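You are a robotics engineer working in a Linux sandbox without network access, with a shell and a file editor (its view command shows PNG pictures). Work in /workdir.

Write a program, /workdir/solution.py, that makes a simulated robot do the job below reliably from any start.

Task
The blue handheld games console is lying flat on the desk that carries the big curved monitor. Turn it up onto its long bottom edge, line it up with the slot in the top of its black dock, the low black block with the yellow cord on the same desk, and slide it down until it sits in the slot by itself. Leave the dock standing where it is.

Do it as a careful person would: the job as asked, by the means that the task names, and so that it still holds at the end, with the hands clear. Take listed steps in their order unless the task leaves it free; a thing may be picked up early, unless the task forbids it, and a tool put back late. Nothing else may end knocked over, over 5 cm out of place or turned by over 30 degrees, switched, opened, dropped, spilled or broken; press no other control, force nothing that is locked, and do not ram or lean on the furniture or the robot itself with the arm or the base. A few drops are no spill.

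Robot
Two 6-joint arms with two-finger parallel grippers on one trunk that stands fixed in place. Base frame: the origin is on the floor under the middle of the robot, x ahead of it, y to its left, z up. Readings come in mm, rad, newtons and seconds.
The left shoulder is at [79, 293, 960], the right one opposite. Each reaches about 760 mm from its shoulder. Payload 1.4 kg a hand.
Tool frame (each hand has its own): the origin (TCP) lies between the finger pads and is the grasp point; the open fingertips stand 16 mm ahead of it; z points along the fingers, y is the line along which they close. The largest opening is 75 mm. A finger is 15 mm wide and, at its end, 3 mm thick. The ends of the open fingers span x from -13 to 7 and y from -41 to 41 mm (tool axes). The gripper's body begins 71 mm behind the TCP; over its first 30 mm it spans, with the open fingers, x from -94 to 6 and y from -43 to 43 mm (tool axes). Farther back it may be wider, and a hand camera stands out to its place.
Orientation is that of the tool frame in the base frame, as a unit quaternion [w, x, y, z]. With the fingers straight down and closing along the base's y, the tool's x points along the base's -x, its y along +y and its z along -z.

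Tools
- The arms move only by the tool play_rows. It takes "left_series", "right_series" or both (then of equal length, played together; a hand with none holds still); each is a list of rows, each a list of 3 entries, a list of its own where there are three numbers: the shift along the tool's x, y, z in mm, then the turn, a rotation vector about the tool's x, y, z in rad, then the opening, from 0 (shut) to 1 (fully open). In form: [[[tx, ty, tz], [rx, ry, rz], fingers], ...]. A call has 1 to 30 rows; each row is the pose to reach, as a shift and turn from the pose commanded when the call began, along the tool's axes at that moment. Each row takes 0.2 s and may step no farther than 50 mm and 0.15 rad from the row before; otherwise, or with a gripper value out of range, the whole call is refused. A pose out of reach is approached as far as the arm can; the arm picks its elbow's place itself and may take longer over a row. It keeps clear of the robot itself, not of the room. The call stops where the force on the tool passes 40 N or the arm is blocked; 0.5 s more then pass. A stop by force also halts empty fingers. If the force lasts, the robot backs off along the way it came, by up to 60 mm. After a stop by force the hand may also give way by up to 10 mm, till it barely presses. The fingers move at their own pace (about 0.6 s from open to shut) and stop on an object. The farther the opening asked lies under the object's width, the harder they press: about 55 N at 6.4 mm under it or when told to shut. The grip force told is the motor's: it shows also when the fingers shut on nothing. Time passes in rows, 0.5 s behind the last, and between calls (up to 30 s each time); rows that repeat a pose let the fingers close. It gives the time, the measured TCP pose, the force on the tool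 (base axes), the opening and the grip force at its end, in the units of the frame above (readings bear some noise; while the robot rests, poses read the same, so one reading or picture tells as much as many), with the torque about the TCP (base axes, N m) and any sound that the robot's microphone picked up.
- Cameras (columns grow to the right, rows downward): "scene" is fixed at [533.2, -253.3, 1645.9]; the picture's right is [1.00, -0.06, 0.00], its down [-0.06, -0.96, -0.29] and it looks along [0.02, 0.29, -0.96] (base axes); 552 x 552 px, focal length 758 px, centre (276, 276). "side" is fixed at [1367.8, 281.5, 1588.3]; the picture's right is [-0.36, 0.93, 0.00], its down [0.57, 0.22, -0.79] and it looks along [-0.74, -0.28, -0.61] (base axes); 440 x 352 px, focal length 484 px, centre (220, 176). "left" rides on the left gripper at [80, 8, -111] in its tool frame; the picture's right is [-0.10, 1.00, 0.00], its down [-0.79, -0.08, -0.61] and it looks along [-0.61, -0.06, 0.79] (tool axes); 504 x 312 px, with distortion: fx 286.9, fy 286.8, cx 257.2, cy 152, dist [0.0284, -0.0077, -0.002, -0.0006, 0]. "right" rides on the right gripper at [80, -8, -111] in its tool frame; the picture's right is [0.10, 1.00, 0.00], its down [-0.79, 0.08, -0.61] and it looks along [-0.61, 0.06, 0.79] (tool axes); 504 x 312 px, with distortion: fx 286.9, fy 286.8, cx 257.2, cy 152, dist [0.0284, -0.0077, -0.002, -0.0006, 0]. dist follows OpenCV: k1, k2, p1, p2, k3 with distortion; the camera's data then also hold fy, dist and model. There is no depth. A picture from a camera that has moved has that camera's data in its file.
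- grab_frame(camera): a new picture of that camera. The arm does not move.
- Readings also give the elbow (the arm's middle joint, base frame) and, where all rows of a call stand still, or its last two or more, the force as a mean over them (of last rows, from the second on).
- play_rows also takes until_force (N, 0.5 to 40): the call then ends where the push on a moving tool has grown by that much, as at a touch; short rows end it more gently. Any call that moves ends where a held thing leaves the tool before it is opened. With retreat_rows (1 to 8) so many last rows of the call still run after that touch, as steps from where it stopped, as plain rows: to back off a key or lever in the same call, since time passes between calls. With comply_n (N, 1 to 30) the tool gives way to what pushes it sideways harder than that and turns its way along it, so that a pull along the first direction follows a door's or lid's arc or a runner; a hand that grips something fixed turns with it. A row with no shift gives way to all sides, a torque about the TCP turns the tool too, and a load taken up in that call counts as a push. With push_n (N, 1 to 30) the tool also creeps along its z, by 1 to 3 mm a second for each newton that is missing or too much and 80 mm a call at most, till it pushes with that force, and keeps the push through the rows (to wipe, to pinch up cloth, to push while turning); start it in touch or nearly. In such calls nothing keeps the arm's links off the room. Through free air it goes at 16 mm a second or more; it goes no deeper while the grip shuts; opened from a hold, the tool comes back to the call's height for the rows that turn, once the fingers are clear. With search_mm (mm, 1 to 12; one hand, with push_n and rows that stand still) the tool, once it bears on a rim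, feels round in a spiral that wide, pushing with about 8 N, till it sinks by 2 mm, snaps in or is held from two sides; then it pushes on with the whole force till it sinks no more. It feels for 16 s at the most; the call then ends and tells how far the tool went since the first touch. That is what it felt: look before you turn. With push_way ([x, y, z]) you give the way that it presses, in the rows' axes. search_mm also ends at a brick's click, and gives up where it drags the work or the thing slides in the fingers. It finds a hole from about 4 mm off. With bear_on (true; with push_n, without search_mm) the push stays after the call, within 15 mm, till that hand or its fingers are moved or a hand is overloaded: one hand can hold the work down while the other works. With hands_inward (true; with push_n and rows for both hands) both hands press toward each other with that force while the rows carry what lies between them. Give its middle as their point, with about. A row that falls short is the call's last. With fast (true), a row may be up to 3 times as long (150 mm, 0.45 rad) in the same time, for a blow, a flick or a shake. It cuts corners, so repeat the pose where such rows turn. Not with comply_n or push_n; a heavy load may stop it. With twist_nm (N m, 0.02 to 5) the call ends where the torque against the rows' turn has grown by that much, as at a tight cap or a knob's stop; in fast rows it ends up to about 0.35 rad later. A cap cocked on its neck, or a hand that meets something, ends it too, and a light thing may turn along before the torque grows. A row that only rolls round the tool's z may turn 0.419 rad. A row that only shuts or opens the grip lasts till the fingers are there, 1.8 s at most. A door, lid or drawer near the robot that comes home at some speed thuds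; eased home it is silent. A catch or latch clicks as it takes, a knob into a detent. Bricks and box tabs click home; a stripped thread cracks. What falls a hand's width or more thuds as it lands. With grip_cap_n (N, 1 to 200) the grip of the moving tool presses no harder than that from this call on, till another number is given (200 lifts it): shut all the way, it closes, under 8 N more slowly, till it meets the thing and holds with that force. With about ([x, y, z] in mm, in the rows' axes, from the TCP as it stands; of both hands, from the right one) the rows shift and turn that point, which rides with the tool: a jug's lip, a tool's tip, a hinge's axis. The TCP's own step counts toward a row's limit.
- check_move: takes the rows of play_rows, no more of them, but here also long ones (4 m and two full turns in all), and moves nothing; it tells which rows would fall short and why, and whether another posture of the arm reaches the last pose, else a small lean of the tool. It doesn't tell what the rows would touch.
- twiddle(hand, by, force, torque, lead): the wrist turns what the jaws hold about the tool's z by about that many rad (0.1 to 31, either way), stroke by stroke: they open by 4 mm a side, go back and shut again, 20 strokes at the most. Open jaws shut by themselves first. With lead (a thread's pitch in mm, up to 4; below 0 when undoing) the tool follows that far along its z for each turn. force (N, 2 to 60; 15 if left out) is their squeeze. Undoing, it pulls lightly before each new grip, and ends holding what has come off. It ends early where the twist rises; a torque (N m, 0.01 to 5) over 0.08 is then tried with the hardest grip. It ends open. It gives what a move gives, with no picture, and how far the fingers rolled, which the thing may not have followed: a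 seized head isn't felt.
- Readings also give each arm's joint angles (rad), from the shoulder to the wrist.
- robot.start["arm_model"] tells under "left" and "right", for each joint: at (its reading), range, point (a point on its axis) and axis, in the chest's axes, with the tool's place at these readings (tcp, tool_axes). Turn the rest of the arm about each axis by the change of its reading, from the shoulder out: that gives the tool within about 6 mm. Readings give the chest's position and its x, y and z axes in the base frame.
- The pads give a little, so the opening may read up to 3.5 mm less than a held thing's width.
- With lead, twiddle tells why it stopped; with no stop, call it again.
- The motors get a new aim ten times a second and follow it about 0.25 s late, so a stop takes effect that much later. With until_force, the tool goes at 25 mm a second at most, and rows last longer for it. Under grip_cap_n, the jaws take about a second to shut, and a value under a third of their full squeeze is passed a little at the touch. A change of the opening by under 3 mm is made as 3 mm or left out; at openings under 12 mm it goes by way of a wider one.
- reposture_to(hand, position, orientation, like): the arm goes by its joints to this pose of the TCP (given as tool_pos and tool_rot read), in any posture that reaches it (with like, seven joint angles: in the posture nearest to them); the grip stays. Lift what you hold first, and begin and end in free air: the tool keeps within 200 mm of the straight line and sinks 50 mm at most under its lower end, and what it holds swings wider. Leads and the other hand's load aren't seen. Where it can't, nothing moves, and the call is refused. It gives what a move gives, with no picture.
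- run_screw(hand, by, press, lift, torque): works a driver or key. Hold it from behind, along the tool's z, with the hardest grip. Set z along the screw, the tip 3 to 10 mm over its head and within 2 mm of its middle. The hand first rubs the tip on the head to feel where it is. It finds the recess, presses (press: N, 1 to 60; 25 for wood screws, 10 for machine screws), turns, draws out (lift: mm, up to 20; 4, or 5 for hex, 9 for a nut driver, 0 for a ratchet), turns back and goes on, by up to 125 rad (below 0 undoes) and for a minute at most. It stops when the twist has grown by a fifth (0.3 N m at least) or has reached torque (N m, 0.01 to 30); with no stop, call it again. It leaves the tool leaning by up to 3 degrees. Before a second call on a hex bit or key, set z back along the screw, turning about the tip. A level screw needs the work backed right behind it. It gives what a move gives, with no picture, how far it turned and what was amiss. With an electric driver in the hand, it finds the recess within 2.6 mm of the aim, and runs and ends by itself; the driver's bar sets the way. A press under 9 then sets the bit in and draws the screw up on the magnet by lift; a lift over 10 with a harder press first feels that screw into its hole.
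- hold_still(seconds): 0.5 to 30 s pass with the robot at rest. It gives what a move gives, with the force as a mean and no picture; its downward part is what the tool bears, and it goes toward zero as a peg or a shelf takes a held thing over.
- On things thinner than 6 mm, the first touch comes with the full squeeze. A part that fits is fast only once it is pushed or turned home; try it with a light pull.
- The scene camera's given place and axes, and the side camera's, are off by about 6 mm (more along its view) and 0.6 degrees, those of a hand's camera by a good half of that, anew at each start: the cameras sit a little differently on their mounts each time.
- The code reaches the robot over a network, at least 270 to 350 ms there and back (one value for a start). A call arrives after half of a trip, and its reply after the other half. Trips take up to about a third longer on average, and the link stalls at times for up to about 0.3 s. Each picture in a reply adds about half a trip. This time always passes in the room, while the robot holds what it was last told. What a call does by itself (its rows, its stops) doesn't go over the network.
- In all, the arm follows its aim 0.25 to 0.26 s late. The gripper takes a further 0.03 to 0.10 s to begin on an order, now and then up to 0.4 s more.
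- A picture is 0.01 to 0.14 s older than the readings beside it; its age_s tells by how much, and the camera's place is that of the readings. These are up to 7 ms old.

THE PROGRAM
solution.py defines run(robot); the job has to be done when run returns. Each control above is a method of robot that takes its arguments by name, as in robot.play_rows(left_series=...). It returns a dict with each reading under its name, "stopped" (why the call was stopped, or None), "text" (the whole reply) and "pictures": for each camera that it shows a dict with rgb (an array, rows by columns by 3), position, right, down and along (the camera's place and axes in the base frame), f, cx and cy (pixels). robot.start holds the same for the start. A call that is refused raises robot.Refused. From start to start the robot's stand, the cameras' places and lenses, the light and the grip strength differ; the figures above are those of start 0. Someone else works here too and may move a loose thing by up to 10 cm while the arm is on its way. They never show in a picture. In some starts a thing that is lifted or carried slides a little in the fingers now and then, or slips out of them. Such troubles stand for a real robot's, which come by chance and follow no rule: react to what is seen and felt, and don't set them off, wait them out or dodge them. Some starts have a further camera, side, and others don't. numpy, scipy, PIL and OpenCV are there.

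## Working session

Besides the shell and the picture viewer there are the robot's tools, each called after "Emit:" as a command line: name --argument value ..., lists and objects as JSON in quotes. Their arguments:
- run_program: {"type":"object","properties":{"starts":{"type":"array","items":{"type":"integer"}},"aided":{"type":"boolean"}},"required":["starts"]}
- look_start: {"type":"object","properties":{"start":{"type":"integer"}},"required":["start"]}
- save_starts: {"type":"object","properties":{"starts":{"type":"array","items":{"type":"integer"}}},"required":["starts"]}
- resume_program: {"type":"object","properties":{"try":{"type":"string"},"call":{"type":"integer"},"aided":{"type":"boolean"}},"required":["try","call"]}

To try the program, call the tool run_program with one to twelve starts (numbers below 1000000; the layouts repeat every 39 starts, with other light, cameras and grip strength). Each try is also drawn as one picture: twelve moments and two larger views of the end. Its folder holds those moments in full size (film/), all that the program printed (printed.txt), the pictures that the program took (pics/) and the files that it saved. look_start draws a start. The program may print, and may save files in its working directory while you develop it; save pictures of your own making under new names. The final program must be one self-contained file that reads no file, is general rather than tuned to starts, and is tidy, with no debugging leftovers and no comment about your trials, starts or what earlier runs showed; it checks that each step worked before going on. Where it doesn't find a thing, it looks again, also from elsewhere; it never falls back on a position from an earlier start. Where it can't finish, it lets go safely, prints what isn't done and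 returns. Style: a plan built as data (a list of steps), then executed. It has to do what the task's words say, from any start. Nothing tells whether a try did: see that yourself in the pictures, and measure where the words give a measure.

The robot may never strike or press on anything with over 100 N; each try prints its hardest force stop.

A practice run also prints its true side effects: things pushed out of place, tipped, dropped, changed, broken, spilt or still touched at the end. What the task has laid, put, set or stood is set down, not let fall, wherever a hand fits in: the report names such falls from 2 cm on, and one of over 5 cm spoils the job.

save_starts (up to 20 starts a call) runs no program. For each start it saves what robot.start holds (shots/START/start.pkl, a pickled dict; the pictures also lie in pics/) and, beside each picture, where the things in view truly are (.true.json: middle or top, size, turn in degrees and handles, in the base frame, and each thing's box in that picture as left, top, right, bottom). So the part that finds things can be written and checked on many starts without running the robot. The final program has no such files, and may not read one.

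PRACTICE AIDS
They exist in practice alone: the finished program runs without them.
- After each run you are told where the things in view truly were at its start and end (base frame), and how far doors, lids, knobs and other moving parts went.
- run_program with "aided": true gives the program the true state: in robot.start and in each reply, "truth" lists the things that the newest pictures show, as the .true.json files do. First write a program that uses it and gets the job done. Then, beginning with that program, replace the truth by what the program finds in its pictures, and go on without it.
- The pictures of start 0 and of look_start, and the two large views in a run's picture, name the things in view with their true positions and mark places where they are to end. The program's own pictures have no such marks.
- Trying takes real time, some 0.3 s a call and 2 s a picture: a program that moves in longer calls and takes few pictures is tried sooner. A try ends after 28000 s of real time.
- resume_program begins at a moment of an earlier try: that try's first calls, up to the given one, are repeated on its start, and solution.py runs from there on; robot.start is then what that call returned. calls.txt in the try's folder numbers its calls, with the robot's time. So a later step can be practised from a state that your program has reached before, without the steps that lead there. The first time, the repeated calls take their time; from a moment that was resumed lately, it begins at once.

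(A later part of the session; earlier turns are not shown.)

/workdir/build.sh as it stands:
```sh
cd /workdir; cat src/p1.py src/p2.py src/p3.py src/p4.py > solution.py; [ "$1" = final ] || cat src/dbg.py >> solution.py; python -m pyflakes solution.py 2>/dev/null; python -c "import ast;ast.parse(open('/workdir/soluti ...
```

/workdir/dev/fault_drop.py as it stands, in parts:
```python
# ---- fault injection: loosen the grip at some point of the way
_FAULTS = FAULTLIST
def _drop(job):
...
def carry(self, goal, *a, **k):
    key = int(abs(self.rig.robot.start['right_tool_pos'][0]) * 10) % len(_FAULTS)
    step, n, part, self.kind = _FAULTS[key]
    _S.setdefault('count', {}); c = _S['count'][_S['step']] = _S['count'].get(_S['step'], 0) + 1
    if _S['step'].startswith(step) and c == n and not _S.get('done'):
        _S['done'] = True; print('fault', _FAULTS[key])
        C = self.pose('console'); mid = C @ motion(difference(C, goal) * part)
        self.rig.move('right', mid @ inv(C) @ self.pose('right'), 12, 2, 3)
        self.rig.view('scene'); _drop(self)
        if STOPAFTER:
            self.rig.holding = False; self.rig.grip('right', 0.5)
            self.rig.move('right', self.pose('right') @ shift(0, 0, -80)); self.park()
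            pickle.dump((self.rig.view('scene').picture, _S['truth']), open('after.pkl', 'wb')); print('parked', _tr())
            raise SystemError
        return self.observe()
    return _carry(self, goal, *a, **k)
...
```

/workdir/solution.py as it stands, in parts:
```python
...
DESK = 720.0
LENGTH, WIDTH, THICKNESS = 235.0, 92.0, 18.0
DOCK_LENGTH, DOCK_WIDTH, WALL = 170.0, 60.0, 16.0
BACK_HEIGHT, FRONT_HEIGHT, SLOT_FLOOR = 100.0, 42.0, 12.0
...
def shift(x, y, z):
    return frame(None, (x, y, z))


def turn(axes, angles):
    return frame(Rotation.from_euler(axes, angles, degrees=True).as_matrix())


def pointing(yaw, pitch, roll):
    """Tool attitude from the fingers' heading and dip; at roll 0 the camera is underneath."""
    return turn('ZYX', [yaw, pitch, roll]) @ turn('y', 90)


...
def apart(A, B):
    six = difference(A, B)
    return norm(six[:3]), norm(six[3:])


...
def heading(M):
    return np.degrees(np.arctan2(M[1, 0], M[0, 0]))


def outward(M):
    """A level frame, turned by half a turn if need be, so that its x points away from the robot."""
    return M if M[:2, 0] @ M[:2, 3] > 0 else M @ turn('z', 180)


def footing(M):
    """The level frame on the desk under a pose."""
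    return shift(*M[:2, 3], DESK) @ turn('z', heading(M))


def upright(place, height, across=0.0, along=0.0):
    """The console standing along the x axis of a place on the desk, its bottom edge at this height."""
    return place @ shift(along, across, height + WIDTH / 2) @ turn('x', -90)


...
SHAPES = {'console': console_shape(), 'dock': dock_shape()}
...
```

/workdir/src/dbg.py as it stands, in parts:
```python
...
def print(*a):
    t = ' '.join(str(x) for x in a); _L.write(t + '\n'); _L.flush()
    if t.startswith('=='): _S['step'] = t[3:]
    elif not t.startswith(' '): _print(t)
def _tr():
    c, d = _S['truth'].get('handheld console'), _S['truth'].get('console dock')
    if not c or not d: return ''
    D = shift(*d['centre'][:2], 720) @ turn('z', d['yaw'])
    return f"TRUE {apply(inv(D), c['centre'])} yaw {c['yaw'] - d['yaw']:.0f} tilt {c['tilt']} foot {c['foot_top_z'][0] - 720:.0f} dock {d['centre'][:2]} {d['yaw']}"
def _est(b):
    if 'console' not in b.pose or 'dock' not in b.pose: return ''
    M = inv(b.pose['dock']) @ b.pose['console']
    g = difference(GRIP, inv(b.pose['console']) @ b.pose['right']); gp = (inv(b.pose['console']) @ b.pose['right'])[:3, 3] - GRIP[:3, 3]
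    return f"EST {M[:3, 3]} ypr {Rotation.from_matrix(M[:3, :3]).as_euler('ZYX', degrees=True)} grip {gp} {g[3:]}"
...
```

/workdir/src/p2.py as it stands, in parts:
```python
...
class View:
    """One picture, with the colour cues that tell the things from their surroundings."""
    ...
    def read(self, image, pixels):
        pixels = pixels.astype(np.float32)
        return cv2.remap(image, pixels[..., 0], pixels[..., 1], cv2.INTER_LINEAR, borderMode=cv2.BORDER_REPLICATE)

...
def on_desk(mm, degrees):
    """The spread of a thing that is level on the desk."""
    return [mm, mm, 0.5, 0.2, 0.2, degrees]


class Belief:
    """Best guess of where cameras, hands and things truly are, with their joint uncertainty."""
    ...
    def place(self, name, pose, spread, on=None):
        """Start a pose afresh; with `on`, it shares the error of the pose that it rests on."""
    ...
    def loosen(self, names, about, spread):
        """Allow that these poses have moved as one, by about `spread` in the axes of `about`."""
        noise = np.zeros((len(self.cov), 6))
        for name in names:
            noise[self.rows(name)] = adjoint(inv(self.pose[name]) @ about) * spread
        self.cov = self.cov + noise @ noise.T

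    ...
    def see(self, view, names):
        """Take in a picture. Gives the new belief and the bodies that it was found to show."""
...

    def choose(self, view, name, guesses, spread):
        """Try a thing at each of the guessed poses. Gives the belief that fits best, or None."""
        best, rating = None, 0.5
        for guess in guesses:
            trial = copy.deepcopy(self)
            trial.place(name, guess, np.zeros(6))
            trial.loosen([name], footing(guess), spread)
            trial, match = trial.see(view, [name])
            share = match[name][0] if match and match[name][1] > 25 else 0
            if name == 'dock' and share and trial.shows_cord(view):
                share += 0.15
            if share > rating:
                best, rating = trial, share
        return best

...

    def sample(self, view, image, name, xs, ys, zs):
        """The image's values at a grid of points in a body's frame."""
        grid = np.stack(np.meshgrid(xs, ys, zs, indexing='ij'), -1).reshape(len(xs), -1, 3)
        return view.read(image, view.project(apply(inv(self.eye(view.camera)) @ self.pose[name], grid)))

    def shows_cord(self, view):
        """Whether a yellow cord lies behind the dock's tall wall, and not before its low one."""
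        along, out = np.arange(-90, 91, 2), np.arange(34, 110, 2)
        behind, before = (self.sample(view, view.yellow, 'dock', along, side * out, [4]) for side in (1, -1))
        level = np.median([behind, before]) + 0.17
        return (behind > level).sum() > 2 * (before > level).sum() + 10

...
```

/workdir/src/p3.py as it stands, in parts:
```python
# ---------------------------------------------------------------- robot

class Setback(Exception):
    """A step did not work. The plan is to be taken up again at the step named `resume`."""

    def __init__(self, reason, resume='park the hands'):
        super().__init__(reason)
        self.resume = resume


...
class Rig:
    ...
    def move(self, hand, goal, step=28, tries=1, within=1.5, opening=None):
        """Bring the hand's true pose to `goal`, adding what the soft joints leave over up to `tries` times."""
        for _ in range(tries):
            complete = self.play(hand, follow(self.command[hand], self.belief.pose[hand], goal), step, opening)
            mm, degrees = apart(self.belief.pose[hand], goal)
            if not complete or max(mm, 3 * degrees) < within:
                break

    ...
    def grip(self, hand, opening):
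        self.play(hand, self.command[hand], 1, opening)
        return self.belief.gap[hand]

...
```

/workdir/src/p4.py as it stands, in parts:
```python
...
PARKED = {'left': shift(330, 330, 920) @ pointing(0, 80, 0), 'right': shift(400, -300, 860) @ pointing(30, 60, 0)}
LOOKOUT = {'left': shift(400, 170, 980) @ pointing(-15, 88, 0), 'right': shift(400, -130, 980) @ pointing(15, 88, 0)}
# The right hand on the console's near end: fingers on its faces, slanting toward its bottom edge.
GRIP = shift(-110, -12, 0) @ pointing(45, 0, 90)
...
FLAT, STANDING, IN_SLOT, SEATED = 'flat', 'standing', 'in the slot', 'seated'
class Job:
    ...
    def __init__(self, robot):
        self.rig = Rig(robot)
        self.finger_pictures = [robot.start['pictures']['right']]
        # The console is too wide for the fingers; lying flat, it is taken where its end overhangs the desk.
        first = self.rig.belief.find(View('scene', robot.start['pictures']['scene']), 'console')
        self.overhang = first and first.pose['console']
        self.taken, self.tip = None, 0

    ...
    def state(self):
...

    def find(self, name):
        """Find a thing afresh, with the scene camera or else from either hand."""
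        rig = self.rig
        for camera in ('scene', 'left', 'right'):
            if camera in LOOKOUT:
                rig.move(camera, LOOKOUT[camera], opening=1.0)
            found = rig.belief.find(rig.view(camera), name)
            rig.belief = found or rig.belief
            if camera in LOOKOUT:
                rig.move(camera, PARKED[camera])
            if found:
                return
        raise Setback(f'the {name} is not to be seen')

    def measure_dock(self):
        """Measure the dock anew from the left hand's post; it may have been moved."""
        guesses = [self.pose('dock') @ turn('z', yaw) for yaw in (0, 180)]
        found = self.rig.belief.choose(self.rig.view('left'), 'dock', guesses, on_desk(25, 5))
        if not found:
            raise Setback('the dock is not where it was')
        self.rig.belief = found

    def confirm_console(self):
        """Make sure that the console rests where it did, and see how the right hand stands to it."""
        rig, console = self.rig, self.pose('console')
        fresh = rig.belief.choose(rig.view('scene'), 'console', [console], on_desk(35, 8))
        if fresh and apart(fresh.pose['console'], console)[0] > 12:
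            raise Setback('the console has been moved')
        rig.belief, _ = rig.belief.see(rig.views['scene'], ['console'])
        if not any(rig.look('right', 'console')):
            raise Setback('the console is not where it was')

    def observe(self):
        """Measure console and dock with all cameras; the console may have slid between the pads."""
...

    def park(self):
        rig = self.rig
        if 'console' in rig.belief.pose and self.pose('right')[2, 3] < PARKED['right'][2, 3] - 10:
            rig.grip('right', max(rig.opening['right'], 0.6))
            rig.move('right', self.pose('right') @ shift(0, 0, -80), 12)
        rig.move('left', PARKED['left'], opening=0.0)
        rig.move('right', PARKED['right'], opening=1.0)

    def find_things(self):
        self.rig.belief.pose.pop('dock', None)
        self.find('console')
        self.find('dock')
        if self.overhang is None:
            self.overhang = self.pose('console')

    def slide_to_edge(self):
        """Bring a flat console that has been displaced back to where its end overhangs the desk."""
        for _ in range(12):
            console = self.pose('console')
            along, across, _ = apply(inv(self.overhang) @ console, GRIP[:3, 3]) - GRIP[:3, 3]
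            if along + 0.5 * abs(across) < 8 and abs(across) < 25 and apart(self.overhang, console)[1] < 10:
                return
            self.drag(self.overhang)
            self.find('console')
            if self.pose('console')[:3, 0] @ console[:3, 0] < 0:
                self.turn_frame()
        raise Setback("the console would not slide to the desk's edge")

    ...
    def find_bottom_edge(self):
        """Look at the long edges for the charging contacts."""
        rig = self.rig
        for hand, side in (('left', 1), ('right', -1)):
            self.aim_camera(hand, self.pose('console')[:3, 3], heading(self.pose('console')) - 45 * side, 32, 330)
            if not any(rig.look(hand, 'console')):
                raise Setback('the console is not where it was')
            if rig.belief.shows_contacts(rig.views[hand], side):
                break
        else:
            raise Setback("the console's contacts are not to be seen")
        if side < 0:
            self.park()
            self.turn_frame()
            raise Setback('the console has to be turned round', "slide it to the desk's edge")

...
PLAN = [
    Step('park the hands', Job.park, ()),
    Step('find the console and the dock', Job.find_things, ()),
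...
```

View /workdir/runs/017_start38/film.png

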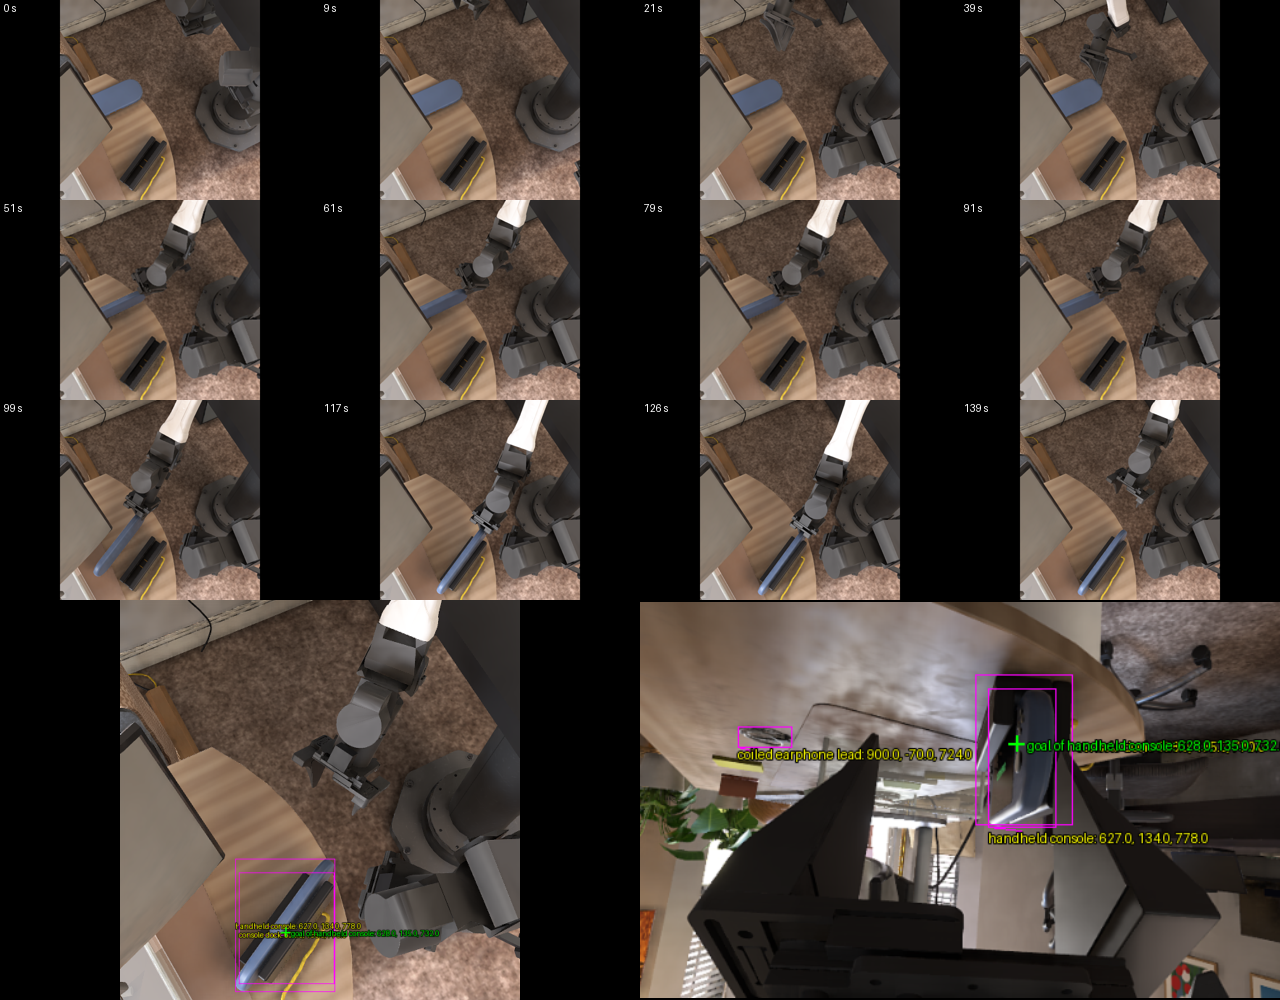

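```bash
cd /workdir; python - <<'EOF'
import re
p=open('src/p2.py').read()
a=p.index('    def choose(self'); b=p.index('    def sample(self')
p=p[:a]+'''    def guesses(self, view, name):
        """Likely poses of a thing anywhere on the desk. The console may lie or stand."""
        if name == 'dock':
            spots = self.spots(view, view.dark, DESK + FRONT_HEIGHT, (DOCK_LENGTH, DOCK_WIDTH), 4)
            return [spot @ turn('z', yaw) for spot in spots for yaw in (0, 180)]
        lying = self.spots(view, view.blue, DESK + THICKNESS, (LENGTH - 15, WIDTH), 2)
        standing = self.spots(view, view.blue, DESK + 0.7 * WIDTH, (LENGTH - 50, 2 * THICKNESS), 2)
        return ([outward(spot) @ shift(0, 0, THICKNESS / 2) for spot in lying]
                + [upright(outward(spot), height) for spot in standing for height in (0, SLOT_FLOOR)])

    def choose(self, views, name, guesses, spread):
        """Try a thing at each guessed pose in all the views. Gives the belief that fits best, or None."""
        best, best_rating = None, 0.45 * len(views)
        for guess in guesses:
            trial, rating = copy.deepcopy(self), 0
            trial.place(name, guess, np.zeros(6))
            trial.loosen([name], footing(guess), spread)
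            for view in views:
                trial, match = trial.see(view, [name])
                if match and match[name][1] > 20:
                    rating += match[name][0] + 0.1 * (name == 'dock' and trial.shows_cord(view))
                if not rating:
                    break
            if rating > best_rating:
                best, best_rating = trial, rating
        return best

    def find(self, views, name):
        """Look all over the desk for a thing: each view in turn proposes poses, and all of them judge."""
        for first, view in enumerate(views):
            found = self.choose(views[first:] + views[:first], name, self.guesses(view, name), on_desk(30, 8))
            if found:
                return found
        return None

'''+p[b:]
open('src/p2.py','w').write(p)

p=open('src/p4.py').read()
p=p.replace("""LOOKOUT = {'left': shift(400, 170, 980) @ pointing(-15, 88, 0), 'right': shift(400, -130, 980) @ pointing(15, 88, 0)}
""","""LOOKOUTS = [
    {'left': shift(390, 200, 1000) @ pointing(-25, 70, 0), 'right': shift(390, -190, 1000) @ pointing(20, 70, 0)},
    {'left': shift(420, 340, 940) @ pointing(-45, 62, 0), 'right': shift(420, -330, 940) @ pointing(40, 62, 0)},
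]
""")
p=p.replace("""        first = self.rig.belief.find(View('scene', robot.start['pictures']['scene']), 'console')
""","""        first = self.rig.belief.find([View(camera, robot.start['pictures'][camera]) for camera in CAMERAS], 'console')
""")
a=p.index('    def find(self, name)'); b=p.index('    def measure_dock')
p=p[:a]+p[b:]
p=p.replace("choose(self.rig.view('left'), 'dock'","choose([self.rig.view('left')], 'dock'").replace("choose(rig.view('scene'), 'console'","choose([rig.view('scene')], 'console'")
a=p.index('    def park(self)'); b=p.index('    def slide_to_edge')
p=p[:a]+'''    def clear_hands(self):
        """Draw the right hand back from the console, if it is near it, and park both hands."""
        rig = self.rig
        if 'console' in rig.belief.pose and apart(self.pose('right'), self.pose('console'))[0] < 0.8 * LENGTH:
            rig.grip('right', max(rig.opening['right'], 0.6))
            rig.move('right', self.pose('right') @ shift(0, 0, -80), 12)
        rig.move('left', PARKED['left'], opening=0.0)
        rig.move('right', PARKED['right'], opening=1.0)

    def find_things(self):
        """Find console and dock afresh, with the scene camera and from both hands."""
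        rig = self.rig
        scene = rig.view('scene')
        for lookout in LOOKOUTS:
            for hand, pose in lookout.items():
                rig.move(hand, pose, opening=1.0)
            views = [scene, rig.view('left'), rig.view('right')]
            blank = copy.copy(rig.belief)
            blank.pose = {name: pose for name, pose in blank.pose.items() if name not in SHAPES}
            console = blank.find(views, 'console')
            both = console and console.find(views, 'dock')
            if both:
                break
        else:
            raise Setback(f"the {'dock' if console else 'console'} is not to be seen")
        rig.belief = both
        if self.state() != FLAT:
            self.observe()
        if self.overhang is None:
            self.overhang = self.pose('console')
        rig.move('right', PARKED['right'])

'''+p[b:]
p=p.replace("self.find('console')\n            if self.pose","self.find_things()\n            if self.pose").replace("self.park()","self.clear_hands()").replace("Job.park,","Job.clear_hands,").replace("park the hands","clear the hands")
open('src/p4.py','w').write(p)
p=open('src/p3.py').read()
p=p.replace("park the hands","clear the hands").replace("""# ---------------------------------------------------------------- robot

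""","""# ---------------------------------------------------------------- robot

CAMERAS = ('scene', 'left', 'right')


""")
open('src/p3.py','w').write(p)

p=open('src/dbg.py').read()
p+='''
_find, _choose = Belief.find, Belief.choose
def find(self, views, name):
    _S['finds'] = _S.get('finds', 0) + 1
    pickle.dump(dict(pose=self.pose, cov=self.cov, gap=self.gap, name=name, truth=dict(_S['truth']), pics={v.camera: {**v.picture, 'rgb': v.picture['rgb'].astype(np.uint8)} for v in views}), open(f"find_{_S['finds']:02d}.pkl", 'wb'))
    _S['depth'] += 1; t = time.process_time(); f = _find(self, views, name)
    shares = f and [round(float(f.see(v, [name])[1].get(name, [0])[0]), 2) for v in views]; _S['depth'] -= 1
    print(f" find{_S['finds']} {name}", f and f"{f.pose[name][:3, 3]} {heading(f.pose[name]):.0f} up {f.pose[name][2, 2]:.1f} {shares} {_est(f)}", _tr(), f"cpu {time.process_time() - t:.1f}")
    return f
Belief.find = find
'''
open('src/dbg.py','w').write(p)
p=open('dev/fault_drop.py').read().replace('self.park()','self.clear_hands()')
open('dev/fault_drop.py','w').write(p)
EOF
sh build.sh; sed "s/FAULTLIST/[('turn',1,0.9,'d'),('turn',2,0.5,'d'),('bring',1,1.0,'d'),('bring',2,0.6,'d'),('line',1,0.5,'d'),('line',2,1.0,'d'),('slide it d',2,0.5,'d')]/; s/STOPAFTER/False/" dev/fault_drop.py >> solution.py
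```

```text
(no output)
```

Emit:
run_program --starts '[0,1,2,3,8,9]' --aided true

```text
start 0: the program ran to its end; ended at 194 s after 169 calls; force stops 0; side effects: none; picture: runs/018_start0/film.png
truly, at the start (base frame, mm): handheld console middle [640.0, -166.0, 729.0], turned 0.0 degrees; console dock slot top [628.0, 85.0, 732.0], turned 28.0 degrees; console dock middle [628.0, 85.0, 770.0], turned 28.0 degrees; curved monitor power button middle [719.0, -11.0, 901.0], slid to -0.0 (shut 0.0, open 2.0)
truly, at the end (base frame, mm): handheld console middle [621.0, 82.0, 778.0], turned 28.0 degrees; console dock slot top [628.0, 85.0, 732.0], turned 28.0 degrees; console dock middle [628.0, 85.0, 770.0], turned 28.0 degrees; curved monitor power button middle [720.0, -11.0, 901.0], slid to -0.0 (shut 0.0, open 2.0); coiled earphone lead middle [900.0, -120.0, 724.0], turned 117.0 degrees
truly, parts that move: curved monitor power button slides from 0 (shut) to 2 (open) mm: -0 at the start, -0 to -0 on the way, -0 at the end
Could not bring it to the dock: the console has slid in the fingers.
fault ('bring', 2, 0.6, 'd')
FAULT drop at TRUE [-108.1 -171.3   49. ] yaw -27 tilt 2 foot -1 dock [628.0, 85.0] 28.0
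after 17.8 TRUE [-106.3 -172.3   46. ] yaw -27 tilt 0 foot 0 dock [628.0, 85.0] 28.0
Could not bring it to the dock: the console has slid in the fingers.
Done: the console sits in its dock.

start 1: the program ran to its end; ended at 163 s after 148 calls; force stops 0; side effects: none; picture: runs/018_start1/film.png
truly, at the start (base frame, mm): handheld console middle [640.0, -66.0, 729.0], turned 0.0 degrees; console dock slot top [628.0, 185.0, 732.0], turned 28.0 degrees; console dock middle [628.0, 185.0, 770.0], turned 28.0 degrees
truly, at the end (base frame, mm): handheld console middle [623.0, 184.0, 778.0], turned 29.0 degrees; console dock slot top [628.0, 185.0, 732.0], turned 28.0 degrees; console dock middle [628.0, 185.0, 770.0], turned 28.0 degrees; coiled earphone lead middle [900.0, -20.0, 724.0], turned 117.0 degrees
truly, parts that move: curved monitor power button slides from 0 (shut) to 2 (open) mm: -0 at the start, -0 to -0 on the way, -0 at the end
fault ('turn', 2, 0.5, 'd')
FAULT drop at TRUE [ -98.9 -196.6   51. ] yaw -28 tilt 23 foot 4 dock [628.0, 185.0] 28.0
after 17.8 TRUE [ -92.7 -180.6   46. ] yaw -27 tilt 25 foot 0 dock [628.0, 185.0] 28.0
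Could not bring it to the dock: the console has slid in the fingers.
Done: the console sits in its dock.

start 2: the program ran to its end; ended at 200 s after 169 calls; force stops 0; side effects: none; picture: runs/018_start2/film.png
truly, at the start (base frame, mm): handheld console middle [590.0, -116.0, 729.0], turned 0.0 degrees; console dock slot top [578.0, 135.0, 732.0], turned 28.0 degrees; console dock middle [578.0, 135.0, 770.0], turned 28.0 degrees; curved monitor power button middle [669.0, 39.0, 901.0], slid to -0.0 (shut 0.0, open 2.0)
truly, at the end (base frame, mm): handheld console middle [576.0, 136.0, 778.0], turned 30.0 degrees; console dock slot top [579.0, 135.0, 732.0], turned 28.0 degrees; console dock middle [579.0, 135.0, 770.0], turned 28.0 degrees; curved monitor power button middle [669.0, 39.0, 901.0], slid to -0.0 (shut 0.0, open 2.0); coiled earphone lead middle [850.0, -70.0, 724.0], turned 117.0 degrees
truly, parts that move: curved monitor power button slides from 0 (shut) to 2 (open) mm: -0 at the start, -0 to -0 on the way, -0 at the end
fault ('slide it d', 2, 0.5, 'd')
FAULT drop at TRUE [-7.6  0.6 80. ] yaw 0 tilt 1 foot 33 dock [578.0, 135.0] 28.0
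after 17.9 TRUE [-20.1   2.7  58. ] yaw -1 tilt 0 foot 12 dock [579.0, 135.0] 28.0
Could not check the seat: the console does not sit in the middle of the slot.
Done: the console sits in its dock.

start 3: the program ran to its end; ended at 202 s after 177 calls; force stops 0; side effects: none; picture: runs/018_start3/film.png
truly, at the start (base frame, mm): handheld console middle [640.0, -116.0, 729.0], turned 0.0 degrees; console dock slot top [628.0, 135.0, 732.0], turned 28.0 degrees; console dock middle [628.0, 135.0, 770.0], turned 28.0 degrees; curved monitor power button middle [719.0, 39.0, 901.0], slid to -0.0 (shut 0.0, open 2.0)
truly, at the end (base frame, mm): handheld console middle [621.0, 137.0, 778.0], turned 32.0 degrees; console dock slot top [627.0, 139.0, 732.0], turned 31.0 degrees; console dock middle [627.0, 139.0, 770.0], turned 31.0 degrees; curved monitor power button middle [719.0, 39.0, 901.0], slid to -0.0 (shut 0.0, open 2.0); coiled earphone lead middle [900.0, -70.0, 724.0], turned 117.0 degrees
truly, parts that move: curved monitor power button slides from 0 (shut) to 2 (open) mm: -0 at the start, -0 to -0 on the way, -0 at the end
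fault ('bring', 1, 1.0, 'd')
FAULT drop at TRUE [  0.6 -81.9  72. ] yaw 0 tilt 1 foot 25 dock [628.0, 135.0] 28.0
after 17.4 TRUE [ -6.1 -81.7  47. ] yaw -1 tilt 1 foot 0 dock [628.0, 135.0] 28.0
Could not bring it to the dock: the console has slid in the fingers.
Could not check the seat: the console does not sit in the middle of the slot.
Done: the console sits in its dock.

start 8: the program ran to its end; ended at 3150 s after 1541 calls; force stops 0; side effects: none; picture: runs/018_start8/film.png
truly, at the start (base frame, mm): handheld console middle [640.0, -166.0, 729.0], turned 0.0 degrees; console dock slot top [628.0, 85.0, 732.0], turned 28.0 degrees; console dock middle [628.0, 85.0, 770.0], turned 28.0 degrees
truly, at the end (base frame, mm): handheld console middle [669.0, -14.0, 730.0], turned 20.0 degrees; console dock slot top [628.0, 85.0, 732.0], turned 28.0 degrees; console dock middle [628.0, 85.0, 770.0], turned 28.0 degrees; curved monitor power button middle [731.0, -7.0, 901.0], slid to -0.0 (shut 0.0, open 2.0)
truly, parts that move: curved monitor power button slides from 0 (shut) to 2 (open) mm: -0 at the start, -0 to -0 on the way, -0 at the end
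fault ('line', 1, 0.5, 'd')
FAULT drop at TRUE [ -7.1 -34.7 105. ] yaw 1 tilt 0 foot 58 dock [628.0, 85.0] 28.0
after 0.0 TRUE [ -20.6 -106.8   10. ] yaw -6 tilt 90 foot 0 dock [628.0, 85.0] 28.0
Could not line it up with the slot: the console slipped out of the fingers.
Could not slide it to the desk's edge: the console would not slide to the desk's edge.
Could not slide it to the desk's edge: the console would not slide to the desk's edge.
Could not slide it to the desk's edge: the console would not slide to the desk's edge.
Could not slide it to the desk's edge: the console would not slide to the desk's edge.
Could not slide it to the desk's edge: the console would not slide to the desk's edge.
Could not slide it to the desk's edge: the console would not slide to the desk's edge.
Could not slide it to the desk's edge: the console would not slide to the desk's edge.
Not done: the console is not seated in its dock (the console would not slide to the desk's edge).

start 9: the program ran to its end; ended at 108 s after 93 calls; force stops 0; side effects: none; picture: runs/018_start9/film.png
truly, at the start (base frame, mm): handheld console middle [640.0, -66.0, 729.0], turned 0.0 degrees; console dock slot top [628.0, 185.0, 732.0], turned 28.0 degrees; console dock middle [628.0, 185.0, 770.0], turned 28.0 degrees; curved monitor power button middle [719.0, 89.0, 901.0], slid to -0.0 (shut 0.0, open 2.0)
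truly, at the end (base frame, mm): handheld console middle [627.0, 185.0, 778.0], turned 28.0 degrees; console dock slot top [628.0, 185.0, 732.0], turned 28.0 degrees; console dock middle [628.0, 185.0, 770.0], turned 28.0 degrees; curved monitor power button middle [719.0, 89.0, 901.0], slid to -0.0 (shut 0.0, open 2.0)
truly, parts that move: curved monitor power button slides from 0 (shut) to 2 (open) mm: -0 at the start, -0 to -0 on the way, -0 at the end
fault ('turn', 1, 0.9, 'd')
FAULT drop at TRUE [-108.7 -212.9   38. ] yaw -28 tilt 52 foot -1 dock [628.0, 185.0] 28.0
after 17.7 TRUE [-105.9 -209.8   36. ] yaw -31 tilt 51 foot 0 dock [628.0, 185.0] 28.0
Done: the console sits in its dock.
```

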